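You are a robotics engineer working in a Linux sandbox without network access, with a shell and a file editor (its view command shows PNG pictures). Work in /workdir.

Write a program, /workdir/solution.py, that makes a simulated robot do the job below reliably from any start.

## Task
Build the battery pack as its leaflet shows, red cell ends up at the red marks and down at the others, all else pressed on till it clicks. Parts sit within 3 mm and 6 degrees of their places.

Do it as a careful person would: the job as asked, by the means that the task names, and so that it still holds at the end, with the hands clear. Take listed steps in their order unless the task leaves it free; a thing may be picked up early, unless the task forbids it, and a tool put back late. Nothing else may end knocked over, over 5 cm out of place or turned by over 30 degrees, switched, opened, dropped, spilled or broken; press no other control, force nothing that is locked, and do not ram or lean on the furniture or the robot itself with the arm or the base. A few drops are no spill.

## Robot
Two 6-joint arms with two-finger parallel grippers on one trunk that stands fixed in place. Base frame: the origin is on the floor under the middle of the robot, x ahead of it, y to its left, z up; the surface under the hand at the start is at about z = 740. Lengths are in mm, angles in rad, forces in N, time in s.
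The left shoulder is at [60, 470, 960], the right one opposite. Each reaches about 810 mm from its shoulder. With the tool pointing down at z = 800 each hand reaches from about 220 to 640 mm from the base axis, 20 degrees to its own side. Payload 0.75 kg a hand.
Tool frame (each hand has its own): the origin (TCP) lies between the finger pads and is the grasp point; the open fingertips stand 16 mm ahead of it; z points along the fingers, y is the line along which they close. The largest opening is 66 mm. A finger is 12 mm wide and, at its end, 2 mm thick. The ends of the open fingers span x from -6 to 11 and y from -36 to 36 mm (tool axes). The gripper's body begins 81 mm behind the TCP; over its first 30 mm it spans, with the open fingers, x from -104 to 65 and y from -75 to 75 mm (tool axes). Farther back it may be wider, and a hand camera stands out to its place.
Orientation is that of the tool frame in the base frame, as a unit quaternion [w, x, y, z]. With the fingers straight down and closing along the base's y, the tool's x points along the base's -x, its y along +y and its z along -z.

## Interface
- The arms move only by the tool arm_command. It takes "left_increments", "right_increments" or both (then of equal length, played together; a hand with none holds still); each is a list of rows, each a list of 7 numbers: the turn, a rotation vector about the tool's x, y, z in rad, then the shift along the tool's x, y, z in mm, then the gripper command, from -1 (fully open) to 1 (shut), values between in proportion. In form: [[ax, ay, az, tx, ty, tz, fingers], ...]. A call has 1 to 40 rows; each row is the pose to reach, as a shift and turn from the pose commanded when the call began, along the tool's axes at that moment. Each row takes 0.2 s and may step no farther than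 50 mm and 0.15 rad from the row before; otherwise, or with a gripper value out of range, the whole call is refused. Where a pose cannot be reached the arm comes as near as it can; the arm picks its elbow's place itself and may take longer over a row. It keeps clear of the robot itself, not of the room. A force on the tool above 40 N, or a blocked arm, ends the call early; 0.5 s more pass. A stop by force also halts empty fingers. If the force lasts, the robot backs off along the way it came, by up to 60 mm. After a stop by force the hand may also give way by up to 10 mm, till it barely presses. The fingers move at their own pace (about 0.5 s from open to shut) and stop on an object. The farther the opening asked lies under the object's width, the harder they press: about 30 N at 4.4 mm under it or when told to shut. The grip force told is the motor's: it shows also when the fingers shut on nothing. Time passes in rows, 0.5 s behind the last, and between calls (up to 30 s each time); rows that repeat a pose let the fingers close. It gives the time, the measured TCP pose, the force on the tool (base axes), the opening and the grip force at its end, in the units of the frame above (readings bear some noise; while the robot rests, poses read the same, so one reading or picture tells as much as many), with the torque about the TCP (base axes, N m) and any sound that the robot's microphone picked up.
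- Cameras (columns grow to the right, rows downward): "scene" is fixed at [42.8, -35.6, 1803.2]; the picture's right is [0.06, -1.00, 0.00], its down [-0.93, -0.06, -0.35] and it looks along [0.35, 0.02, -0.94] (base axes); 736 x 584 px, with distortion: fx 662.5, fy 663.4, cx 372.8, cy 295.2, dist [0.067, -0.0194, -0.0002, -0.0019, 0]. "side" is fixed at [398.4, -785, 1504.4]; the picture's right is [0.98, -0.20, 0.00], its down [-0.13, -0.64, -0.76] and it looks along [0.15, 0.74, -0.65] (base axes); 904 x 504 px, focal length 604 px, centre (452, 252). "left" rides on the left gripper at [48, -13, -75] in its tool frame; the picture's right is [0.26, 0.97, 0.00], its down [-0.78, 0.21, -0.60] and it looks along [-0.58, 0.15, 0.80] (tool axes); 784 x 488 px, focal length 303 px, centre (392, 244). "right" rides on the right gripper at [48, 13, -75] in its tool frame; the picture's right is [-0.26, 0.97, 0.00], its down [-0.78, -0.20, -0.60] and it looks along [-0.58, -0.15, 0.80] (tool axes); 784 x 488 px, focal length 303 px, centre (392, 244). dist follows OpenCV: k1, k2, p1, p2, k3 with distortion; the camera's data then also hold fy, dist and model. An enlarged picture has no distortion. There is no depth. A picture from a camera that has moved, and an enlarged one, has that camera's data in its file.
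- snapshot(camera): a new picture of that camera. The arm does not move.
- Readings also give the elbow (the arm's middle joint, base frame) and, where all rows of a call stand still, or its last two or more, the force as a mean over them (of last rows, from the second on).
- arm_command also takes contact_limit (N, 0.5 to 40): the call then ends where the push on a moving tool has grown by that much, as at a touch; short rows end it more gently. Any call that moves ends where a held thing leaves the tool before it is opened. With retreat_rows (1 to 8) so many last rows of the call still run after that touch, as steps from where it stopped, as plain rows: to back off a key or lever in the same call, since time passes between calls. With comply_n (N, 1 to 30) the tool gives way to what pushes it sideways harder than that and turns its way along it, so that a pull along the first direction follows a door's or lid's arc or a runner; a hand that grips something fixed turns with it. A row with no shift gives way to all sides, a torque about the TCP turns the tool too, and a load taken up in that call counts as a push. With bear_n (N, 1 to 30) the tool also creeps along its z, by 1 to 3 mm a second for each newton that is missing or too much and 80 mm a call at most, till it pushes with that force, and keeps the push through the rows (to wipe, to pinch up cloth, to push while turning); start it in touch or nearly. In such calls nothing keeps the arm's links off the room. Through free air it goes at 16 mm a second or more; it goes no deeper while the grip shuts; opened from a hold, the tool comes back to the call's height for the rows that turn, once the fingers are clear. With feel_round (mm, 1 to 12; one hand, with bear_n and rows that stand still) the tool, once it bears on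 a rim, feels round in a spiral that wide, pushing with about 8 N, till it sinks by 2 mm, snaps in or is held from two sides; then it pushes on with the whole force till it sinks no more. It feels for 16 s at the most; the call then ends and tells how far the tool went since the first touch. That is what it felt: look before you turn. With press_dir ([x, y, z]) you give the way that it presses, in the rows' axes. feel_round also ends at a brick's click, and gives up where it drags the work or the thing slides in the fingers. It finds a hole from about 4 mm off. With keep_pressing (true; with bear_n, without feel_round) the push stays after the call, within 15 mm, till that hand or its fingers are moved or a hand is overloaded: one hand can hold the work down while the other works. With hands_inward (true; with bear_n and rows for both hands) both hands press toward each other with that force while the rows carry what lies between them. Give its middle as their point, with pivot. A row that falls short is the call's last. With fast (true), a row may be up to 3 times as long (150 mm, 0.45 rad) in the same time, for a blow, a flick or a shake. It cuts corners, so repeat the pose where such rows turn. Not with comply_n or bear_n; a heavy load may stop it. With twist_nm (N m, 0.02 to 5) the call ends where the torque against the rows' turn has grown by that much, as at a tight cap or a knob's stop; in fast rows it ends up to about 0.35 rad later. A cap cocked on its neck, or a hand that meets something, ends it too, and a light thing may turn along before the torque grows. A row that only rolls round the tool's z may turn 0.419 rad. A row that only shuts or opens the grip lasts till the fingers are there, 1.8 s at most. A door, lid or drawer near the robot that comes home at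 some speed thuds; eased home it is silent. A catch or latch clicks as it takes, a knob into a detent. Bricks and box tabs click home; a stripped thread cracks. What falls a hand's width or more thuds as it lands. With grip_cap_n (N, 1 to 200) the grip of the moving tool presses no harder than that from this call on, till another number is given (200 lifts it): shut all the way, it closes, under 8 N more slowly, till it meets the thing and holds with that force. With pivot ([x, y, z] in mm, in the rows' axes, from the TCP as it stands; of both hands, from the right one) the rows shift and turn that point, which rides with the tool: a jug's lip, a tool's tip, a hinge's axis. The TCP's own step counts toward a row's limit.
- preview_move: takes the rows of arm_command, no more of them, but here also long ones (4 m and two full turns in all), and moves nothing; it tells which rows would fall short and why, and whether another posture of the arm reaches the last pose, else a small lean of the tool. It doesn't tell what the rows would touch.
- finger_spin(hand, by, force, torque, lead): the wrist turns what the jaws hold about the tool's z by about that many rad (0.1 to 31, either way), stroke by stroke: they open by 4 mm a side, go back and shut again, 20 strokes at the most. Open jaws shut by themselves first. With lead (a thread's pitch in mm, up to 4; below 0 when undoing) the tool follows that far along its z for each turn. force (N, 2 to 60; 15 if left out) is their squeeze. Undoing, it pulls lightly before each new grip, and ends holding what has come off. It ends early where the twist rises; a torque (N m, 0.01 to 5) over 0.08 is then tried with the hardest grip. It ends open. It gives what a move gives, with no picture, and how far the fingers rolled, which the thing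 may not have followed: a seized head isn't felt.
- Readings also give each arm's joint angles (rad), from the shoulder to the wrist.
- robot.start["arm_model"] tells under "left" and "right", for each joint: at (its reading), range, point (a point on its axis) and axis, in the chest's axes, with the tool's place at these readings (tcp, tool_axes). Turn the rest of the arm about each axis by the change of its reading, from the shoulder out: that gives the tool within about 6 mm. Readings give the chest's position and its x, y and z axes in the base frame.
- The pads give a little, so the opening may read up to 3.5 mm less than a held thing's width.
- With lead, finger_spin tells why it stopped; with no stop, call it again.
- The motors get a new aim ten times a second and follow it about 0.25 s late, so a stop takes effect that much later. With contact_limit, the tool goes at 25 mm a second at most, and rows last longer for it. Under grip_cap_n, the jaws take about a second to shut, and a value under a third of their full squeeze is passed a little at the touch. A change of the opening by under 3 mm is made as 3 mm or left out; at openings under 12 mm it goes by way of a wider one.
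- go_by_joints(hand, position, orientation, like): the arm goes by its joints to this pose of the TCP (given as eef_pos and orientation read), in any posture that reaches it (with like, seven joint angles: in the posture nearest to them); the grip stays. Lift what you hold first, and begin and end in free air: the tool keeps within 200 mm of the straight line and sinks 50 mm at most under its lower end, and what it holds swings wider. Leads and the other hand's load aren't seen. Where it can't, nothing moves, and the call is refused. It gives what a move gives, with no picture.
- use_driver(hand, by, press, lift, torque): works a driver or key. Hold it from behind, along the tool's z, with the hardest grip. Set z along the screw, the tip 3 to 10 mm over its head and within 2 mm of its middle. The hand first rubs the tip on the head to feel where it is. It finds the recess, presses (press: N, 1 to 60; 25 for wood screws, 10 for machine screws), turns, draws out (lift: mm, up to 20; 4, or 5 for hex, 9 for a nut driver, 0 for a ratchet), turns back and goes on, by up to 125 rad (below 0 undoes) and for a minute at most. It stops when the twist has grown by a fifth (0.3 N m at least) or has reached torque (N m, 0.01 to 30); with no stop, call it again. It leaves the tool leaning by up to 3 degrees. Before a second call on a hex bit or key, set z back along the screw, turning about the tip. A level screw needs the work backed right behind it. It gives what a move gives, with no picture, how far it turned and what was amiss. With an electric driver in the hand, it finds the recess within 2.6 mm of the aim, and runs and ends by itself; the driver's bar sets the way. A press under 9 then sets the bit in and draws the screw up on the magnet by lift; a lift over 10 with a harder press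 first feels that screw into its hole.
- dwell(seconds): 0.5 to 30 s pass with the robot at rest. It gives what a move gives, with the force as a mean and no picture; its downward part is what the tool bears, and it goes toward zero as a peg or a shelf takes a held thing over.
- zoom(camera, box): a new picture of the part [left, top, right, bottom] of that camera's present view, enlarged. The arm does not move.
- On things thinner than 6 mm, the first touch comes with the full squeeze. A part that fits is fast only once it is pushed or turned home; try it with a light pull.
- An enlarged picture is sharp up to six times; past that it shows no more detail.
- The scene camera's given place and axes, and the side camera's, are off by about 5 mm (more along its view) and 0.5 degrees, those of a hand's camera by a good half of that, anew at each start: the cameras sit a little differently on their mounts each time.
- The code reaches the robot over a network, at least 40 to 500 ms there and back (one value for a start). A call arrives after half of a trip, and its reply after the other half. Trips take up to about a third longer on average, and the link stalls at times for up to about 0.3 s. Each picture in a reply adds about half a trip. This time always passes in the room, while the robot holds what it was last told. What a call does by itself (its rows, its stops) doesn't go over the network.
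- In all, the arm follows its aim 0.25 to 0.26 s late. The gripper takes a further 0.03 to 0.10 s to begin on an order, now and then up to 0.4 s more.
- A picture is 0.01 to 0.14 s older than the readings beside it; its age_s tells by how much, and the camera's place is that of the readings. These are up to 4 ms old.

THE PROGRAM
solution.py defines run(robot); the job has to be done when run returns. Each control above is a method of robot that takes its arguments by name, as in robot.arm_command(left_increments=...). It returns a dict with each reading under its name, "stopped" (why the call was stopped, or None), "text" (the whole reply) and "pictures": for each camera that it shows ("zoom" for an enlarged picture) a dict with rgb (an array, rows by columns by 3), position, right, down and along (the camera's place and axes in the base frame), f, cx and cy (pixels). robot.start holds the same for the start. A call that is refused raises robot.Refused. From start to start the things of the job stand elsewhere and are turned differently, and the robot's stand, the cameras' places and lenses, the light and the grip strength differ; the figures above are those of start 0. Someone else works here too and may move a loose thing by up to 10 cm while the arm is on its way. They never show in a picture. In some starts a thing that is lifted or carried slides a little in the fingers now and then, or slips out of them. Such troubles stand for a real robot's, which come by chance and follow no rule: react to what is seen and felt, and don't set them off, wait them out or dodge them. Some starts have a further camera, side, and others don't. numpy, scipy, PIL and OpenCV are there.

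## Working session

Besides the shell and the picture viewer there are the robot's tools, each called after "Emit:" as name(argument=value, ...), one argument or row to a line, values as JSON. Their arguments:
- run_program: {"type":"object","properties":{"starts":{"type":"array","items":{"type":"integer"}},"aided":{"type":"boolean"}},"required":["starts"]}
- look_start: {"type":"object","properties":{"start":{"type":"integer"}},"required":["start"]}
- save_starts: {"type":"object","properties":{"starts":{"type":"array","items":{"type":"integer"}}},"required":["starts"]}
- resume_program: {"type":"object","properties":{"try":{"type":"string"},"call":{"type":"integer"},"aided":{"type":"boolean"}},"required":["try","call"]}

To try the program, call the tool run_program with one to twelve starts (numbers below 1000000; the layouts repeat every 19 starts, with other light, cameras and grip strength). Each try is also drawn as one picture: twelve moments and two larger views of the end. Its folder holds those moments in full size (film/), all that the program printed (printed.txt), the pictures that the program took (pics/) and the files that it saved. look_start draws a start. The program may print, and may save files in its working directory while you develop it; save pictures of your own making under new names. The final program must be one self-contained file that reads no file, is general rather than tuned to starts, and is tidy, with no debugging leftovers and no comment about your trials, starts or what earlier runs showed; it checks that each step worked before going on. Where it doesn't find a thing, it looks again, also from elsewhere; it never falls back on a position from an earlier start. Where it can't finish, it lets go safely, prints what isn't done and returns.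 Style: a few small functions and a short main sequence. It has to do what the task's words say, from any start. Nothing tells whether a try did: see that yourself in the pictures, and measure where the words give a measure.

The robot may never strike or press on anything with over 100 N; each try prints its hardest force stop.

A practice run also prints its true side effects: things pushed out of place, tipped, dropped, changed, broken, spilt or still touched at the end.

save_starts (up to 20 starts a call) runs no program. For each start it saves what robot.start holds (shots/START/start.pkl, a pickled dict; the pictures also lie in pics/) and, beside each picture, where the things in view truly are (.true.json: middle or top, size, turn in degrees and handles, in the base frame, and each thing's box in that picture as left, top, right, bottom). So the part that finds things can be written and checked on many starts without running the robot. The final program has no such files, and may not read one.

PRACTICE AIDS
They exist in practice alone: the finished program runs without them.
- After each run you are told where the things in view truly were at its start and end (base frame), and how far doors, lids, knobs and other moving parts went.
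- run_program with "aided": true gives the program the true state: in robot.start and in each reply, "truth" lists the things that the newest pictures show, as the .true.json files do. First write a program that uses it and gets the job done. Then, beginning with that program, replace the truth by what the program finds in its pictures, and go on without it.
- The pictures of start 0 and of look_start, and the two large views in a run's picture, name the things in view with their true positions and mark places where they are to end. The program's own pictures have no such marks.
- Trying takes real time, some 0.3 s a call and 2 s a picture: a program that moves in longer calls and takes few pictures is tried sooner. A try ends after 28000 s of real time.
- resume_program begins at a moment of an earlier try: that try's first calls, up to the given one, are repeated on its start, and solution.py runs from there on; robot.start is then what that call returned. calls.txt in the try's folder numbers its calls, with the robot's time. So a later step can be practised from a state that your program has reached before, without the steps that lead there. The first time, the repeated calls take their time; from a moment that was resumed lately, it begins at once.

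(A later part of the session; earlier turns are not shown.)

```bash
cd /workdir && cat src/a_geom.py src/b_fit.py src/c_parts.py
```

```text
import copy
import functools
import itertools

import cv2
import numpy as np
from scipy.linalg import block_diag
from scipy.optimize import least_squares, lsq_linear
from scipy.spatial import cKDTree
from scipy.spatial.transform import Rotation

# ---------------------------------------------------------------- poses (mm, rad)

X, Y, Z = np.eye(3)
DEG = np.pi / 180
inv, norm = np.linalg.inv, np.linalg.norm


def pose(turn=(0, 0, 0), at=(0, 0, 0)):
    """A 4x4 pose from a rotation vector or matrix and a position."""
    turn = np.asarray(turn, float)
    T = np.eye(4)
    T[:3, :3] = cv2.Rodrigues(turn)[0] if turn.ndim == 1 else turn
    T[:3, 3] = at
    return T


def shift(x=0, y=0, z=0):
    return pose(at=(x, y, z))


def apply(T, points):
    return np.asarray(points, float) @ T[:3, :3].T + T[:3, 3]


def twist(T):
    """Rotation vector and position of a pose, as six numbers."""
    return np.r_[Rotation.from_matrix(T[:3, :3]).as_rotvec(), T[:3, 3]]


def untwist(v):
    return pose(v[:3], v[3:])


def adjoint(T):
    """The matrix that takes a small twist from the pose's own axes into the outer ones."""
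    R = T[:3, :3]
    return np.block([[R, 0 * R], [np.cross(T[:3, 3], R.T).T, R]])


def unit(v):
    return v / (norm(v, axis=-1, keepdims=True) + 1e-12)


# ---------------------------------------------------------------- shapes

class Shape:
    """Convex solids (corners, planes, colour), and short pieces of the edges that a camera may see on them.

    A row of edges holds middle, direction, the two faces' normals, length and whether
    the edge shows on the outline only (0), always (1) or off the outline only (2).
    """

    def __init__(self, edges, solids=()):
        self.edges, self.solids = edges, list(solids)

    def __add__(self, other):
        return Shape(np.vstack([self.edges, other.edges]), self.solids + other.solids)

    def at(self, T):
        edges = self.edges.copy()
        edges[:, :12] = (edges[:, :12].reshape(-1, 3) @ T[:3, :3].T).reshape(-1, 12)
        edges[:, :3] += T[:3, 3]
        return Shape(edges, [(apply(T, corners), planes @ inv(T), colour) for corners, planes, colour in self.solids])

    def dyed(self, colour):
        return Shape(self.edges, [(corners, planes, colour) for corners, planes, _ in self.solids])

    def corners(self):
        return np.vstack([corners for corners, _, _ in self.solids])


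NOTHING = Shape(np.zeros((0, 14)))


def cut(a, b, n1, n2, crisp):
    """Edges from a to b, cut into pieces of about 2.5 mm."""
    length = norm(b - a, axis=1)
    count = np.ceil(length / 2.513).astype(int)
    i = np.repeat(np.arange(len(a)), count)
    t = np.concatenate([(np.arange(n) + .5) / n for n in count])[:, None]
    return np.c_[a[i] + t * (b - a)[i], unit(b - a)[i], n1[i], n2[i], length[i] / count[i], crisp[i]]


def rect(w, d, z, r=0):
    """A rectangle at height z, its corners rounded by r."""
    arc = np.array([0, 30, 60, 90] if r else [0]) * DEG
    return np.array([[sx * (w / 2 - r) + r * np.cos(a + k * np.pi / 2),
                      sy * (d / 2 - r) + r * np.sin(a + k * np.pi / 2), z]
                     for k, (sx, sy) in enumerate([(1, 1), (-1, 1), (-1, -1), (1, -1)]) for a in arc])


def circle(diameter, z, n=24):
    a = np.arange(n) * 2 * np.pi / n
    return np.c_[diameter / 2 * np.cos(a), diameter / 2 * np.sin(a), np.full(n, z)]


def solid(*rings):
    """The convex solid through these rings, listed from the bottom up."""
    v = np.array(rings)
    nxt = np.roll(v, -1, 1)
    side = unit(np.cross(nxt[1:] - v[:-1], v[1:] - nxt[:-1]))
    cap = np.broadcast_to(Z, v[:1].shape)
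    faces = np.concatenate([-cap, side, cap])
    a, b, n1, n2 = (np.concatenate(pair).reshape(-1, 3) for pair in (
        (v, v[:-1]), (nxt, v[1:]), (faces[:-1], side), (faces[1:], np.roll(side, 1, 1))))
    normals = np.vstack([side.reshape(-1, 3), -Z, Z])
    corners = v.reshape(-1, 3)
    planes = np.c_[normals, -(corners @ normals.T).max(0)]
    return Shape(cut(a, b, n1, n2, (n1 * n2).sum(1) < .75), [(corners, planes, None)])


def box(w, d, z0, z1, r=0):
    if not r:
        return solid(rect(w, d, z0), rect(w, d, z1))
    steps = [(r * (1 - np.sin(a)), r * (1 - np.cos(a))) for a in np.array([10, 45, 90]) * DEG]
    heights = [(i, z0 + h) for i, h in steps] + [(i, z1 - h) for i, h in steps[::-1]]
    creases = box(w - .58 * r, d - .58 * r, z0 + .29 * r, z1 - .29 * r).edges
    creases[:, 13] = 2
    return solid(*[rect(w - 2 * i, d - 2 * i, z, r - i) for i, z in heights]) + Shape(creases)


def rod(*levels, n=24):
    """A round solid from (diameter, height) pairs."""
    return solid(*[circle(diameter, z, n) for diameter, z in levels])


def mark(ring):
    """The outline of a hole or a print on a face that looks up."""
    up = np.broadcast_to(Z, ring.shape)
    return Shape(cut(ring, np.roll(ring, -1, 0), up, up, np.ones(len(ring))))


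def row(shape, *places):
    return sum((shape.at(shift(*place)) for place in places), NOTHING)


def hidden(points, eye, solids, grow=-.15):
    """Which points have one of the solids between them and the eye."""
    out = np.zeros(len(points), bool)
    for _, planes, _ in solids:
        here = points @ planes[:, :3].T + planes[:, 3] - grow
        slope = planes[:, :3] @ eye + planes[:, 3] - grow - here
        t = -here / np.where(abs(slope) < 1e-9, 1e-9, slope)
        out |= np.where(slope < 0, t, 0).max(1).clip(0) < np.where(slope >= 0, t, 1).min(1).clip(None, 1)
    return out


# ---------------------------------------------------------------- fitting shapes to pictures

class View:
    """A picture, its camera's pose, and what may stand in the way."""

    def __init__(self, picture, T=None, screen=NOTHING):
        self.rgb, self.f = picture["rgb"], picture["f"]
        self.centre = np.array([picture["cx"], picture["cy"]]) - .5
        self.size = np.array(self.rgb.shape[1::-1])
        self.T = camera_pose(picture) if T is None else T
        self.screen = screen
        self.tone = cv2.GaussianBlur(np.log(self.rgb.astype(np.float32) + 25), (0, 0), 1.0)

    def around(self, point, radius):
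        """The part of the view within so many millimetres of a point."""
        uv, r = self.project(point), radius * self.scale(point)
        low = (uv - r).clip(0, self.size - 16).astype(int)
        high = (uv + r).clip(low + 16, self.size).astype(int)
        cx, cy = self.centre + .5 - low
        return View(dict(rgb=self.rgb[low[1]:high[1], low[0]:high[0]], f=self.f, cx=cx, cy=cy), self.T, self.screen)

    def project(self, points):
        local = apply(inv(self.T), points)
        return local[..., :2] / local[..., 2:].clip(1) * self.f + self.centre

    def cast(self, uv, height):
        """Where the rays through these pixels meet a level plane."""
        uv = np.asarray(uv, float)
        rays = np.concatenate([(uv - self.centre) / self.f, np.ones_like(uv[..., :1])], -1) @ self.T[:3, :3].T
        return self.T[:3, 3] + rays * (height - self.T[2, 3]) / rays[..., 2:]

    def scale(self, point):
        """Pixels per millimetre at a point."""
        return self.f / max(apply(inv(self.T), point)[2], 1)

    def paint(self, shape):
        """For each pixel, the number of the shape's solid that it shows, or -1."""
        canvas = np.full(self.size[::-1], -1, np.int16)
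        for i in np.argsort([corners[:, 2].max() for corners, _, _ in shape.solids]):
            hull = cv2.convexHull(self.project(shape.solids[i][0]).clip(-9999, 9999).astype(np.float32))
            cv2.fillConvexPoly(canvas, hull.round().astype(np.int32), int(i))
        return canvas

    def edges(self, shape, T, screen=NOTHING):
        """The edge pieces in sight: point on the shape, pixel, normal, length in pixels."""
        e, eye = shape.edges, apply(inv(T), self.T[:3, 3])
        sight = unit(eye - e[:, :3])
        a, b = (sight * e[:, 6:9]).sum(1), (sight * e[:, 9:12]).sum(1)
        e = e[((a * b < 0) & (e[:, 13] < 2)) | ((e[:, 13] > 0) & (np.minimum(a, b) > .1 * e[:, 13]))]
        uv = self.project(apply(T, e[:, :3]))
        along = self.project(apply(T, e[:, :3] + e[:, 3:6] * e[:, 12:13])) - uv
        keep = ((uv > 3) & (uv < self.size - 4)).all(1)
        keep[keep] = ~hidden(e[keep, :3], eye, shape.solids)
        keep[keep] = ~hidden(apply(T, e[keep, :3]), self.T[:3, 3], self.screen.solids + screen.solids, .1)
        return e[keep, :3], uv[keep], unit(along[keep]) @ [[0, 1], [-1, 0]], norm(along[keep], axis=1)

    def nearest_edge(self, uv, normal, length, reach):
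        """How far along each normal the likeliest edge lies, and how clear it is (0 to 1)."""
        steps = np.arange(-np.ceil(reach) - 2, np.ceil(reach) + 3)
        across = uv[:, None] + steps[:, None] * normal[:, None]
        along = (normal @ [[0, -1], [1, 0]] * length[:, None])[:, None]
        profile = sum(cv2.remap(self.tone, (across + k * along).astype(np.float32), None, cv2.INTER_LINEAR,
                                borderMode=cv2.BORDER_REPLICATE) for k in np.linspace(-.4, .4, 5)) / 5
        slope = norm(profile[:, 2:] - profile[:, :-2], axis=2)
        before, peak, after = slope[:, :-2], slope[:, 1:-1], slope[:, 2:]
        clear = peak ** 2 / (peak ** 2 + .1 ** 2) * (peak >= np.maximum(before, after))
        offset = steps[2:-2] + ((before - after) / np.minimum(before - 2 * peak + after, -1e-6) / 2).clip(-1, 1)
        best = (clear * peak ** .25 * np.exp(-(offset / reach) ** 2)).argmax(1)
        rows = np.arange(len(uv))
        return offset[rows, best], clear[rows, best]

    def edge_maps(self, shrink):
        """How clearly an edge with each of eight normals shows, in a picture so much smaller."""
        tone = cv2.resize(self.tone, None, fx=1 / shrink, fy=1 / shrink, interpolation=cv2.INTER_AREA)
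        gx, gy = (cv2.Sobel(tone, cv2.CV_32F, i, 1 - i) / 4 for i in (1, 0))
        xx, xy, yy = ((a * b).sum(2) for a, b in ((gx, gx), (gx, gy), (gy, gy)))
        maps = [((xx - yy) * np.cos(2 * a) + 2 * xy * np.sin(2 * a) - .4 * (xx + yy)).clip(0) / (xx + yy + .02)
                for a in np.arange(8) * np.pi / 8]
        return [cv2.GaussianBlur(m.astype(np.float32), (0, 0), 1.0) for m in maps]


def camera_pose(picture):
    axes = np.c_[picture["right"], picture["down"], picture["along"]]
    return pose(Rotation.from_matrix(axes).as_matrix(), picture["position"])


def spread(turn, slide, axes=np.eye(3)):
    """Information matrix for a pose known to so many degrees and millimetres about and along these axes."""
    A = np.kron(np.eye(2), axes)
    return A @ np.diag(1 / np.r_[np.ones(3) * turn * DEG, np.ones(3) * slide] ** 2) @ A.T


def own_axes(info, T):
    A = np.kron(np.eye(2), T[:3, :3])
    return A.T @ info @ A


class Match:
    """The edge pieces of a shape, paired with the edges that a view shows within some millimetres of them."""

    def __init__(self, view, shape, T, reach, screen=NOTHING):
        self.view, (self.points, uv, self.normal, self.length) = view, view.edges(shape, T, screen)
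        if len(uv):
            self.scale = view.scale(apply(T, self.points.mean(0)))
            self.reach = max(reach * self.scale, 2.5)
            offset, self.clear = view.nearest_edge(uv, self.normal, self.length, self.reach)
            self.target = (uv * self.normal).sum(1) + offset

    def weigh(self, T):
        """What the pairs tell of a pose: information, pull, length of edges met and of all edges."""
        if len(self.points) < 6:
            return np.zeros((6, 6)), np.zeros(6), 0, 1e-6
        local, normal, sigma = inv(self.view.T) @ T, self.normal, .4 + .1 * self.scale
        p = apply(local, self.points)
        miss = self.target - (self.view.project(apply(T, self.points)) * normal).sum(1)
        grad = np.c_[normal, -(normal * p[:, :2]).sum(1) / p[:, 2]] * self.view.f / p[:, 2:] @ local[:3, :3]
        J, met = np.c_[np.cross(self.points, grad), grad], self.clear * self.length / self.scale
        w = met / 5 / sigma ** 2 / (1 + (miss / (.4 * self.reach)) ** 2) ** 2
        return J.T @ (J * w[:, None]), J.T @ (miss * w), met @ np.exp(-(miss / (2 * sigma)) ** 2), self.length.sum() / self.scale


def refine(views, shape, T, prior, info, reaches=(2.5, 1.6, 1, .6, .4)):
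    """Pull a shape's pose onto the edges in the views. Gives pose, share of edges found, information."""
    info = own_axes(info, prior)
    for reach in reaches:
        matches = [Match(view, shape, T, reach) for view in views]
        for _ in range(3):
            seen, pull, met, total = map(sum, zip(*(match.weigh(T) for match in matches)))
            T = T @ untwist(np.linalg.solve(seen + info, pull - info @ twist(inv(prior) @ T)))
    return T, met / total, seen


def best_fit(fits):
    return max(fits, key=lambda fit: fit[1])


def line_up(views, pair, priors):
    """Fit two things to views from several places; all cameras but the first may be a little off.

    Priors hold a pose and an information matrix for each thing. Gives the share of the second
    thing's edges that is found in the view that suits it least.
    """
    free = pair + views[1:]
    priors = priors + [(view.T, spread(.25, 1)) for view in views[1:]]
    infos, slots = [own_axes(info, T) for T, info in priors], np.eye(6 * len(free)).reshape(len(free), 6, -1)
    for reach in (1.6, 1, .6, .4):
        matches = {(i, k): Match(view, thing.kind.shape, thing.T, reach, pair[1 - i].shape())
                   for i, thing in enumerate(pair) for k, view in enumerate(views)}
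        for _ in range(3):
            known, shares = block_diag(*infos), []
            pulls = -known @ np.concatenate([twist(inv(T) @ item.T) for item, (T, _) in zip(free, priors)])
            for (i, k), match in matches.items():
                seen, pull, met, total = match.weigh(pair[i].T)
                A = slots[i] - (k > 0) * adjoint(inv(pair[i].T) @ views[k].T) @ slots[k + 1]
                known, pulls = known + A.T @ seen @ A, pulls + A.T @ pull
                shares += [(met + 10) / (total + 20)] * i
            for item, step in zip(free, np.linalg.solve(known, pulls).reshape(-1, 6)):
                item.T = item.T @ untwist(step)
    return min(shares)


def sweep(views, shape, guesses, radius, count, axes=(X, Y)):
    """Slide guessed poses along two axes by up to radius. Gives the few that suit all the views best."""
    middle = apply(guesses[0], shape.edges[:, :3].mean(0))
    steps = np.linspace(-radius, radius, 2 * int(min(radius * 1.5, 80)) + 1)
    offsets = np.dstack(np.meshgrid(steps, steps)) @ np.array(axes)
    scores = np.zeros((len(guesses), len(steps), len(steps)), np.float32)
    for view in views:
        shrink = max(view.scale(middle) / 2, 1)
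        moves = ((view.project(middle + offsets) - view.project(middle)) / shrink).clip(-200, 200)
        r = int(abs(moves).max()) + 1
        maps = [np.pad(m, r + 1) for m in view.edge_maps(shrink)]
        for total, T in zip(scores, guesses):
            _, uv, normal, length = view.edges(shape, T)
            kinds = np.round(np.arctan2(normal[:, 1], normal[:, 0]) * 8 / np.pi).astype(int) % 8
            weights, score = length / (length.sum() + 20 * view.scale(middle)), np.zeros((2 * r + 1,) * 2, np.float32)
            for (u, v), kind, w in zip(np.round((uv + .5) / shrink + .5).astype(int), kinds, np.float32(weights)):
                score += w * maps[kind][v:v + 2 * r + 1, u:u + 2 * r + 1]
            total += cv2.remap(score, np.float32(moves + r), None, cv2.INTER_LINEAR)
    tops = np.argwhere(scores >= [cv2.dilate(total, np.ones((5, 5))) for total in scores])
    return [pose(at=offsets[i, j]) @ guesses[k] for k, i, j in tops[np.argsort(-scores[tuple(tops.T)])[:count]]]
# ---------------------------------------------------------------- the parts

TABLE, MAT = 740, 751
TIP = np.array([3.6, 0, 16])  # middle of the fingertips' edge, in the tool frame
UPRIGHT, ON_HEAD = np.eye(4), pose(X * np.pi)
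ON_X, ON_Y = pose(Y * np.pi / 2), pose(X * np.pi / 2)


class Kind:
    """A kind of part: its shape, how it can lie, the turns that leave it alike, and how it can be held.

    A pinch is a point between two faces, their normal and their distance.
    Gates are the heights over its seat where its way narrows, leeway how far off it may meet them,
    drop how high over the seat it may be let go, and stand how high the tray holds it. Crown is where a finger may
    push on it, from the middle of its top.
    """

    def __init__(self, name, shape, colour, rests, turns=1, pinches=(), gates=(), leeway=1, drop=0, stand=0, crown=(0, 0, 0)):
        self.name, self.shape, self.colour, self.rests = name, shape, colour, rests
        self.gates, self.leeway, self.drop, self.stand, self.crown = gates, leeway, drop, stand, crown
        self.stable = [rest for rest in rests if abs(rest[2, 2]) < .5 or turns != 2]
        self.corners = shape.corners()
        self.middle = (self.corners.min(0) + self.corners.max(0)) / 2
        self.size = np.ptp(self.corners, axis=0)
        self.turns = np.array([pose(Z * 2 * np.pi * k / turns) for k in range(turns)])
        grips = []
        for (point, axis, width), pitch, side, depth in itertools.product(
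                pinches, np.arange(0, 360, 7.5) * DEG, (1, -1), (5, 2.5, 0, -2)):
            ahead = pose(axis * pitch)[:3, :3] @ np.roll(axis, 1)
            R = np.c_[np.cross(side * axis, ahead), side * axis, ahead]
            grips.append((pose(R, point + depth * ahead - R @ TIP), width, depth))
        self.grips, self.widths, self.depths = (np.array([grip[i] for grip in grips]) for i in range(3))
        self.merits = self.depths / 10

    def held_by(self, grips, widths, merits):
        """The same kind with other grips."""
        kind = copy.copy(self)
        kind.grips, kind.widths, kind.merits = np.array(grips), np.array(widths), np.array(merits)
        return kind

    def askew(self, T):
        """The same kind with all grips that catch a part lying at T, also those that meet it off square."""
        top, sets = apply(T, self.corners)[:, 2].max(), []
        pivots = np.array([pose(at=TIP - depth * Z) for depth in self.depths])
        for a, b in itertools.product(np.arange(-30, 31, 10) * DEG, repeat=2):
            grips, off = self.grips @ pivots @ pose((a, 0, b)) @ inv(pivots), np.hypot(a, b)
            up = T[2] @ grips
            upper_tip = up @ np.r_[TIP, 1] + abs(up[:, 1]) * self.widths / 2
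            keep = (up[:, 2] < -.2) & (abs(up[:, 1]) < .4) & (upper_tip < top - 2) & (off < 37 * DEG)
            sets.append((grips[keep], self.widths[keep] + 2 * round(6 * off), self.merits[keep] - 2.5 * off))
        return self.held_by(*map(np.concatenate, zip(*sets)))

    def squared(self, grip):
        """A grip as it is once the fingers have shut: square on the faces, with the part midway between them."""
        axes = (self.turns[:, None] @ self.grips)[..., :3, 1].reshape(-1, 3)
        axis, tip = axes[(axes @ grip[:3, 1]).argmax()], apply(grip, TIP)
        return pose(np.cross(grip[:3, 1], axis), tip + axis * ((self.middle - tip) @ axis)) @ pose(at=-tip) @ grip

    def nearest_turn(self, T, like):
        """Of the poses that look the same as T, the one nearest to another."""
        poses = T @ self.turns
        return poses[(poses[:, :3, :3] * like[:3, :3]).sum((1, 2)).argmax()]

    def lying(self, turn, x, y, ground):
        """The pose with this turn that has its middle over (x, y) and rests on the ground."""
        middle = apply(turn, self.middle)
        return shift(x - middle[0], y - middle[1], ground - apply(turn, self.corners)[:, 2].min()) @ turn


def plug(name, colour, size, pins, extra=NOTHING, rests=(ON_X, ON_Y, UPRIGHT, ON_HEAD)):
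    """A small block with pins under it."""
    w, d, h = size
    pinches = [(Z * h / 2, X, w), (Z * h / 2, Y, d), (Z * (h - 8) / 2, Z, h + 8)]
    return Kind(name, box(w, d, 0, h, 1).dyed(colour) + pins + extra, colour, rests, 2, pinches, [8], .6)


def blades(apart, width):
    blade = solid(rect(.5, .55 * width, -8), rect(1.2, width, -6), rect(1.2, width, 0))
    return row(blade, (apart / 2,), (-apart / 2,))


def socket(x, colour, apart, width):
    mouths = row(mark(rect(3.65, width + 2.3, 12.1)), (apart / 2,), (-apart / 2,))
    return (box(21.1, 21.1, 1.6, 12.1).dyed(colour) + mouths).at(shift(x))


POSTS = (-57, 10), (57, -4)
HOLES = [(21 * i, y) for i in range(-2, 3) for y in (-10.5, 10.5)]
HOLDER = Kind("holder", box(130, 54, 0, 44.7, 3).dyed("black") + row(mark(circle(20.2, 44.7)), *HOLES)
              + row(mark(rect(8.85, 5.2, 44.9)), *[(21 * i, -23.2) for i in range(-2, 3)])
              + mark(rect(88.5, 23, 27.2)).at(shift(z=21.8) @ ON_Y)
              + row(rod((7.75, 44.7), (7.75, 70)) + rod((3.75, 70), (3.75, 74.8), (1.5, 76.2), n=12), *POSTS),
              "black", [UPRIGHT], 1, [(Z * 34, Y, 54)])
CELL = Kind("cell", rod((16.8, -32.5), (18.4, -31.7), (18.4, 22.6)).dyed("green") + mark(circle(13.2, 32.5)).at(ON_HEAD)
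            + rod((18.5, 22.6), (18.5, 31.8), (16.9, 32.6)).dyed("red") + mark(circle(7.4, 32.7, 12)),
            "green", [UPRIGHT, ON_HEAD, ON_Y], 24, [(Z * z, X, 18.4) for z in (-22, 0, 22)], [40], drop=22)
BOARD = Kind("board", box(122.2, 43.8, 0, 1.6) + row(mark(circle(4.9, 1.6, 12)), *POSTS)
             + socket(-34, "yellow", 8.9, 5.2) + socket(0, "black", 12, 8) + socket(34, "white", 8, 4.2),
             "yellow", [UPRIGHT], 1, [(Z * 10.5, Y, 21)], [6.2], .8, stand=10)
FUSE = plug("fuse", "yellow", (19, 10.2, 13), blades(8.9, 5.2))
BLOCK = plug("terminal block", "black", (26, 30, 21), blades(12, 8), row(mark(rect(2, 22.4, 21)), (-8,), (0,), (8,)))
GAUGE = plug("gauge", "white", (16, 24, 20), blades(8, 4.2), row(mark(rect(7.2, 3.2, 20)), *[(0, y) for y in (-7.5, -2.5, 2.5, 7.5)]))
BUTTON = plug("button", "black", (14, 22, 9), solid(rect(3.6, 9.6, -8), rect(6, 12, -6.8), rect(6, 12, 0)).dyed("black"))
LID = Kind("lid", box(130, 54.2, 0, 56.4).dyed("yellow") + row(box(79.2, 4.7, 56.4, 60.2), (0, 22.4), (0, -22.4))
           + mark(rect(29, 33, 56.4)) + row(mark(rect(18.4, 27.4, 56.4)), (34,)) + row(mark(rect(6.4, 13.4, 56.4)), (54,), (-54,))
           + row(mark(rect(60.4, 2.9, 27.2)).at(ON_Y), *[(0, 0, z) for z in (11.5, 16.5, 21.5)]),
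           "yellow", [UPRIGHT], 1, [(Z * 46, Y, 54)], [30, 5.5], .8, crown=(-26, 0, -3.8))
```

```bash
cd /workdir && cat src/d_scene.py; cat dev/d.sh dev/head.py
```

```text
# ---------------------------------------------------------------- the table, as the scene camera shows it

# log red/green, log blue/green and log brightness, each against the mat's, and their spreads
COLOURS = dict(mat=(0, 0, -.1, .09, .08, .3), wood=(.38, -.4, 0, .07, .09, .25), white=(.22, -.15, .48, .06, .07, .2),
               black=(.22, -.12, -.65, .06, .07, .45), yellow=(.38, -.88, .05, .12, .2, .4),
               green=(-.45, -.4, -.4, .25, .15, .35), red=(1.2, -.15, -.3, .35, .15, .35))
GRID = np.stack(np.meshgrid(np.arange(170., 800, 2), np.arange(-520., 520, 2), indexing="ij"), -1)
TRUNK = np.float32(np.where(abs(GRID[..., 1]) < 370, 852 * (GRID[..., 0] < 180), 900 * (GRID[..., 0] < 190)))
RAIL, FIXTURE = 22, 20  # how high the tray's end rails and its rings and stands are, over the mat


def cell_of(points):
    """Where points lie in the grid of the height maps."""
    return ((np.asarray(points)[..., :2] - GRID[0, 0]) / 2 + .5).astype(int).clip(0, np.array(GRID.shape[:2]) - 1)


def heights_at(heights, points):
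    at = cell_of(points)
    return heights[at[..., 0], at[..., 1]]


def with_shape(heights, shape):
    """A height map with a shape put on it."""
    heights = heights.copy()
    for corners, _, _ in shape.solids:
        layer = cv2.fillConvexPoly(np.zeros_like(heights), cv2.convexHull(cell_of(corners)[:, ::-1].astype(np.int32)),
                                   float(corners[:, 2].max()))
        np.maximum(heights, layer, out=heights)
    return heights


def grown(image, radius):
    return cv2.dilate(image, cv2.getStructuringElement(cv2.MORPH_ELLIPSE, (2 * radius + 1,) * 2))


def opened(mask, size):
    return cv2.morphologyEx(mask.astype(np.uint8), cv2.MORPH_OPEN, np.ones((size, size)))


def hull_of(mask, least):
    """The convex hull round all patches of a mask that have so many pixels."""
    _, labels, stats, _ = cv2.connectedComponentsWithStats(mask)
    points = cv2.findNonZero(mask * (stats[labels, cv2.CC_STAT_AREA] >= least))
    return np.zeros_like(mask) if points is None else cv2.fillConvexPoly(np.zeros_like(mask), cv2.convexHull(points), 1)


def panorama(robot):
    """The work area in one picture, put together from enlarged ones."""
    whole = View(robot.snapshot(camera="scene")["pictures"]["scene"])
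    uv = whole.project(list(itertools.product((220, 730), (-450, 450), (TABLE, TABLE + 80))))
    low, high, tile = uv.min(0).clip(0), uv.max(0).clip(None, whole.size), whole.size // 4
    counts = np.ceil((high - low - 6) / (tile - 6)).astype(int)
    corners = itertools.product(*(np.linspace(a, b, n).astype(int) for a, b, n in zip(low, high - tile, counts)))
    return stitch([robot.zoom(camera="scene", box=np.r_[corner, corner + tile].tolist())["pictures"]["zoom"]
                   for corner in corners])


def stitch(tiles):
    f = tiles[0]["f"]
    spans = np.array([(np.outer((0, 1), tile["rgb"].shape[1::-1]) - (tile["cx"], tile["cy"])) * f / tile["f"] for tile in tiles])
    low = spans.min((0, 1))
    width, height = (spans.max((0, 1)) - low).astype(int)
    rgb = np.full((height, width, 3), 110, np.uint8)
    for tile, span in zip(tiles, spans):
        k = f / tile["f"]
        cv2.warpAffine(tile["rgb"], np.c_[k * np.eye(2), span[0] - low + (k - 1) / 2], (width, height), rgb,
                       cv2.INTER_LINEAR, cv2.BORDER_TRANSPARENT)
    return dict(tiles[0], rgb=rgb, cx=-low[0], cy=-low[1])


def colour_odds(rgb, mat):
    """For each colour, how likely each pixel has it."""
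    tone = np.log((cv2.blur(rgb, (3, 3)) + np.float32(10)) / (np.float32(mat) + 10))
    traits = tone[..., 0] - tone[..., 1], tone[..., 2] - tone[..., 1], tone.mean(2).clip(-1)
    odds = {name: (1 + sum(((t - c[i]) / c[i + 3]) ** 2 for i, t in enumerate(traits)) / 6) ** -4 for name, c in COLOURS.items()}
    total = sum(odds.values()) + .005
    return {name: o / total for name, o in odds.items()}


def level(T):
    """The nearest pose that stands on the mat."""
    return pose(Z * twist(T)[2], (*T[:2, 3], MAT))


def shapes(things):
    return sum((thing.shape() for thing in things), NOTHING)


class Thing:
    """A part and its pose. It is perched when it was last seen loose on the pack."""

    def __init__(self, kind, T):
        self.kind, self.T, self.perched = kind, T, False

    def shape(self):
        return self.kind.shape.at(self.T)

    def middle(self):
        return apply(self.T, self.kind.middle)


class Survey:
    """One look over the table: the ground, the fixtures on it, and a search for parts."""

    def __init__(self, picture, correction):
        self.view = View(picture, correction @ camera_pose(picture))
        plan = self.plan(self.view.rgb, MAT).astype(float)
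        self.mat_colour = np.median(plan[(plan[..., 2] > 1.15 * plan[..., 0]) & (plan[..., 1] > 1.1 * plan[..., 0])], 0)
        odds = colour_odds(self.plan(self.view.rgb, MAT), self.mat_colour)
        _, labels, stats, _ = cv2.connectedComponentsWithStats(opened(odds["mat"] > .6, 3))
        middle, size, angle = cv2.minAreaRect(GRID[labels == 1 + stats[1:, cv2.CC_STAT_AREA].argmax()].astype(np.float32))
        tray = pose(Z * (angle + 90 * (size[0] < size[1])) * DEG, (*middle, 0))
        self.ground = with_shape(np.full(GRID.shape[:2], TABLE, np.float32), box(max(size), min(size) + 4, 0, MAT).at(tray))
        rails = row(box(14, min(size) + 8, 0, MAT + RAIL), (max(size) / 2 + 6,), (-max(size) / 2 - 6,))
        wood = opened(colour_odds(self.plan(self.view.rgb, MAT + FIXTURE / 2), self.mat_colour)["wood"] > .5, 2)
        wood = cv2.morphologyEx(wood, cv2.MORPH_CLOSE, np.ones((7, 7))) * (-grown(-self.ground, 10) == MAT)
        leaflet = hull_of(opened(odds["white"] > .5, 2) * (self.ground == TABLE) * (GRID[..., 0] > middle[0]), 400)
        self.fixed = with_shape(np.maximum(self.ground + FIXTURE * wood + 4 * np.cumsum(leaflet, 0, np.float32), TRUNK), rails.at(tray))
        dark = (odds["black"] + odds["mat"] > .4) & (self.ground == TABLE)
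        self.table = (leaflet + opened(dark, 20) == 0) & (abs(GRID[..., 0] - 480) < 240) & (abs(GRID[..., 1] - middle[1]) < max(size) / 2 + 110)
        self.odds = colour_odds(self.view.rgb, self.mat_colour)

    def plan(self, image, height):
        """The picture laid onto the grid at some height."""
        points = np.dstack([GRID, np.full(GRID.shape[:2], height)])
        return cv2.remap(cv2.blur(image, (3, 3)), self.view.project(points).astype(np.float32), None, cv2.INTER_LINEAR)

    def blobs(self, kind, taken, count):
        """The likeliest places of patches with the kind's colour and size."""
        patch = np.vstack([corners for corners, _, colour in kind.shape.solids if colour == kind.colour])
        size = np.sort(np.ptp(patch, axis=0))
        height = MAT + size[1] / 2
        odds = -grown(-grown(self.plan(self.odds[kind.colour] * ~taken, height) * self.table, 1), 1)
        inner, outer = (cv2.blur(odds, (int(n) // 2 | 1,) * 2) for n in (.8 * size[1], 1.5 * size[2] + 10))
        score = inner - outer
        tops = np.argwhere((score >= grown(score, int(size[1] / 3))) & (score > .1))
        tops = tops[np.argsort(-score[tuple(tops.T)])[:count]]
        return [np.r_[GRID[i, j], height] for i, j in tops], patch.mean(0)

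    def colour_match(self, thing, taken):
        """How well the picture has the thing's colours inside its outline, and not around it."""
        view, shape = self.view.around(thing.middle(), norm(thing.kind.size)), thing.shape()
        u, v = (self.view.centre - view.centre).round().astype(int)
        window = np.s_[v:v + view.size[1], u:u + view.size[0]]
        canvas, free = view.paint(shape), ~taken[window]
        shares = [self.odds[colour][window][(canvas == i) & free] for i, (_, _, colour) in enumerate(shape.solids) if colour]
        sizes = np.sqrt([share.size for share in shares]) + 1e-6
        inside = sum(share.sum() / size for share, size in zip(shares, sizes)) / sizes.sum()
        inside *= min(2.5 * free[canvas >= 0].sum() / ((canvas >= 0).sum() + 1), 1)
        rim = (grown(np.uint8(canvas >= 0), 7) > grown(np.uint8(canvas >= 0), 2)) & free
        return inside - self.odds[thing.kind.colour][window][rim].sum() / (rim.sum() + 1)

    def examine(self, kind, point, anchor, taken):
        """The best score and pose for a part whose anchor shows at this point."""
        view, results = self.view.around(point, norm(kind.size) + 15), []
        for rest in kind.rests:
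            guesses = []
            for turn in yaws(kind, rest):
                T = kind.lying(turn, *point[:2], heights_at(self.ground, point) + kind.stand)
                at = apply(T, anchor)
                guesses.append(pose(at=view.cast(view.project(point), at[2]) - at) @ T)
            for T, quality in match_resting(view, kind.shape, guesses, 5 + kind.size.max() / 3, 1):
                results.append((quality + self.colour_match(Thing(kind, T), taken), T))
        return max(results, key=lambda result: result[0])

    def find(self, kind, count, others):
        """Up to count parts of a kind that are not among the other things, the clearest first."""
        found, known = [], {}
        while len(found) < count:
            self.view.screen = shapes(others + found)
            taken = grown(self.view.paint(self.view.screen), 3) >= 0
            points, anchor = self.blobs(kind, taken, 8)
            score, T = 0, None
            for point in map(tuple, points):
                if point not in known:
                    known[point] = self.examine(kind, np.array(point), anchor, taken)
                score, T = max((score, T), known[point], key=lambda result: result[0])
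                if score > 1.2:
                    break
            if score < .7:
                break
            found.append(Thing(kind, T))
            known = {point: result for point, result in known.items() if norm(point - found[-1].middle()) > 60}
        return found


def yaws(kind, rest, step=0):
    """The turns about the vertical that a part lying this way may have, so many degrees apart."""
    alike = len(kind.turns) if abs(rest[2, 2]) > .9 else 1
    return [pose(Z * a) @ rest for a in np.arange(0, 2 * np.pi / alike, (step or (15 if kind.size.max() < 100 else 5)) * DEG)]


def match_resting(view, shape, guesses, radius, give):
    """Fit the best few guesses for a resting shape; give is how unsure its height and tilt are."""
    info = spread(np.array([give, give, 10]), np.array([5, 5, give]))
    return [refine([view], shape, T, T, info)[:2] for T in sweep([view], shape, guesses, radius, 3)]
#!/bin/bash
# d.sh RUN START [grep args]
f=$(ls -d /workdir/runs/$(printf %03d $1)_*start$2* | head -1); shift; shift
if [ $# -gt 0 ]; then grep -E "$@" $f/dev.txt; else cat $f/dev.txt; fi


# ================= dev
import pickle, time
LOG=[];NOW=[0];real_run=run
class Spy:
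    def __init__(s,r,n=0): s.r=r;s.start=r.start;s.Refused=r.Refused;s.n=n;s.m=0
    def __getattr__(s,name):
        def f(**k):
            s.m+=1
            try: r=getattr(s.r,name)(**k)
            except s.Refused as e: LOG.append((s.n,'refused '+name,k,dict(text=str(e)),s.m));log('refused',name,str(e)[:100]);raise
            s.n+=1;LOG.append((s.n,name,k,{a:b for a,b in r.items() if a!='pictures'},s.m));NOW[0]=r.get('t',NOW[0])
            if r.get('stopped') or 'out of reach' in r['text']: log('!! stopped',name,r.get('stopped'),'reach'*('out of reach' in r['text']))
            if 'heard:' in r['text']: log('   heard',r['text'].partition('heard:')[2].split('\n')[0][:50])
            return r
        return f
np.set_printoptions(suppress=True,linewidth=200,precision=1)
def fmt(T): v=twist(T);return '%s %s'%((v[:3]/DEG).round(1),v[3:].round(1))
def desc(T): return 'lean%.0f head%.0f cam%s tiltY%.0f'%(np.degrees(np.arccos(-T[2,2])),np.degrees(np.arctan2(T[1,2],T[0,2])),'up' if T[2,0]>.2 else 'dn' if T[2,0]<-.2 else 'side',np.degrees(np.arcsin(T[2,1])))
KINDS={k.name:k for k in(HOLDER,LID,BOARD,CELL,BLOCK,FUSE,GAUGE,BUTTON)}
def save(job,plan=None):
    pk=lambda ts:[(t.kind.name,t.T) for t in ts]
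    d=dict(n=job.robot.n,arms=[{k:v for k,v in a.__dict__.items() if k in('errors','opening','aim','mount')} for a in job.arms],holder=job.holder.T,built=pk(job.built),loose=pk(job.loose),
       correction=job.correction,site=job.site)
    if plan: d['plan']=dict(plan.__dict__,arm=job.arms.index(plan.arm),thing=job.things().index(plan.thing))
    else: d['survey']={k:getattr(job.survey,k) for k in('ground','fixed','table')}
    pickle.dump(d,open('state%d.pkl'%d['n'],'wb'))
def load(robot,path):
    import types
    d=pickle.load(open(path,'rb'));robot.n=d['n'];job=Job.__new__(Job);job.robot=robot;job.arms=[];job.failed=[]
    st=pickle.load(open('/workdir/shots/0/start.pkl','rb'))
    job.link=Link(types.SimpleNamespace(start=st));job.link.robot=robot
    for h,a in zip(('left','right'),d['arms']):
        arm=Arm(job.link,h);arm.__dict__.update(a);job.arms.append(arm)
    r=robot.start if 'left_width' in robot.start else robot.r.dwell(seconds=.5)
    if r is not robot.start: robot.n+=1
    job.link.reply=r
    up=lambda ts:[Thing(KINDS[n],T) for n,T in ts]
    job.holder=Thing(HOLDER,d['holder']);job.built=up(d['built']);job.loose=up(d['loose']);job.correction=d['correction'];job.site=d.get('site',d['holder']);job.survey=types.SimpleNamespace(**d['survey'])
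    return job
def dev_main(robot): real_run(robot)
def run(robot):
    robot=Spy(robot)
    try: dev_main(robot)
    except Exception:
        import traceback;t=traceback.format_exc();log(t);print(t.strip().split('\n')[-1][:150])
    finally: pickle.dump(LOG,open('log.pkl','wb'))
def overlay(view,items,text=''):
    im=(255*(view.rgb[:,:,::-1]/255)**.7).astype(np.uint8).copy();keep=view.screen
    for k,(shape,T,screen) in enumerate(items):
        view.screen=keep if screen is None else screen
        _,uv,n,l=view.edges(shape,T);t=n@[[0,-1],[1,0]]*l[:,None]*.2
        for a,b in zip(uv-t,uv+t): cv2.line(im,tuple((a*16).astype(int)),tuple((b*16).astype(int)),[(255,0,255),(0,255,0),(255,255,0)][k%3],1,cv2.LINE_AA,4)
    view.screen=keep;cv2.putText(im,'%d %s'%(view.m,text),(5,18),0,.6,(0,0,255),2);cv2.imwrite('o%03d.jpg'%view.m,im)
def log(*a):
    with open('dev.txt','a') as f: f.write(' '.join(map(str,(LOG[-1][0] if LOG else '','%ds'%NOW[0],*a)))+'\n')
def wrap(cls,name,after,before=None):
    f=getattr(cls,name)
    def g(*a,**k):
        n0=len(LOG);b=before(*a,**k) if before else None
        try: r=f(*a,**k)
        except Setback as e: log(name,'SETBACK',e);raise
        after(r,b if before else len(LOG)-n0,*a,**k);return r
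    setattr(cls,name,g)
def _take(p,n,job,*a): log('TAKEN',p.thing.kind.name,p.arm.hand,'final' if p.final else 'relay','%.1f'%p.score,'w',p.width,p.arm.width(),desc(p.start@p.grip),p.start[:3,3].round(),'->',desc(p.end@p.grip),p.end[:3,3].round(),'tip',apply(p.grip,TIP));save(job,p)
wrap(Job,'take',_take)
def _look(r,n,arm,*a): r.m=LOG[-1][4]
wrap(Arm,'look',_look)
wrap(Arm,'sink',lambda r,n,arm,miss,point,drop,rough:open('sink.txt','a').write('%s %s %s drop %.1f %s F %s %s\n'%(LOG[-1][0],miss[:3]/DEG,miss[3:],drop,'R'*bool(rough),arm.read('ft_force'),arm.link.reply.get('heard',''))))
wrap(Arm,'lower',lambda r,n,arm,T,point=TIP,*a,**k:log('   lower',n,arm.miss(T,point)[:3]/DEG,arm.miss(T,point)[3:],arm.read('ft_force')))
def _press(r,n,arm,T,point,pace):
    ls=[l[3] for l in LOG[len(LOG)-n:] if 't' in l[3]];p=np.array(ls[-1][arm.hand+'_eef_pos'])
    log('   press',n,'F',max(l[arm.hand+'_ft_force'][2] for l in ls),'miss',arm.miss(T,point)[:3]/DEG,arm.miss(T,point)[3:])
    open('sink.txt','a').write('%s press '%LOG[-1][0]+' '.join('%s%.0f'%(np.array(l[arm.hand+'_eef_pos'])-p,l[arm.hand+'_ft_force'][2]) for l in ls)+'\n')
wrap(Arm,'press',_press)
def _locate(r,T,job,thing,view): log('  locate',thing.kind.name,'q%.2f'%r,thing.middle(),'moved',between(T,thing.T,thing.kind.middle)*[57,57,57,1,1,1],[view.m]);overlay(view,[(thing.kind.shape,thing.T,None)],'locate')
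wrap(Job,'locate',_locate,lambda job,thing,view:thing.T)
def _sight(r,b,job,views,thing,*a):
    base=job.base(thing.kind)
    log('  sight q%.2f'%r,'part',between(b[0],thing.T,thing.kind.middle)*[57,57,57,1,1,1],'pack',between(b[1],job.holder.T,HOLDER.middle)*[57,57,57,1,1,1],[v.m for v in views])
    pickle.dump(dict(views=[(v.m,T) for v,T in zip(views,b[2])],hands=[(a.tool(),a.width()) for a in job.arms],holder=b[1],kind=thing.kind.name,T=b[0],args=a,n=len(job.built),after=(thing.T,job.holder.T,[v.T for v in views])),open('sight%d.pkl'%views[0].m,'wb'))
    for v in views: overlay(v,[(thing.kind.shape,thing.T,v.screen+base.shape()),(base.kind.shape,base.T,v.screen+thing.shape())],'sight')
wrap(Job,'sight',_sight,lambda job,views,thing,*a:(thing.T,job.holder.T,[v.T for v in views]))
wrap(Job,'inspect',lambda r,n,job,arm,thing,seat,*a:log('  inspect',r,fmt(inv(job.holder.T@seat)@thing.T)))
wrap(Job,'push_home',lambda r,n,job,thing:log('  PUSHED',r.hand,desc(r.tool())))
wrap(Job,'confirm',lambda r,n,job,arm,thing,*a:log('BUILT',len(job.built),thing.kind.name))
wrap(Job,'lay_down',lambda r,n,job,p:log('LAID',p.thing.kind.name,p.thing.middle()))
def _stock(r,n,job): log('STOCK holder',fmt(job.holder.T),*['%s%s'%(t.kind.name[:2],t.middle().round().astype(int)) for t in job.loose]);save(job)
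wrap(Job,'take_stock',_stock)
_cal=calibrate
def calibrate(arms,holder,heights):
    try: _cal(arms,holder,heights)
    except Setback as e: log('calibrate SETBACK',e);raise
    log('CALIBRATED',*[a.errors*np.r_[[57.3]*9,1,1,1] for a in arms],fmt(holder.T))
for _n in('insert','fit','put_away','clear_the_back','get_ready'): wrap(Job,_n,lambda *a,**k:0)
```

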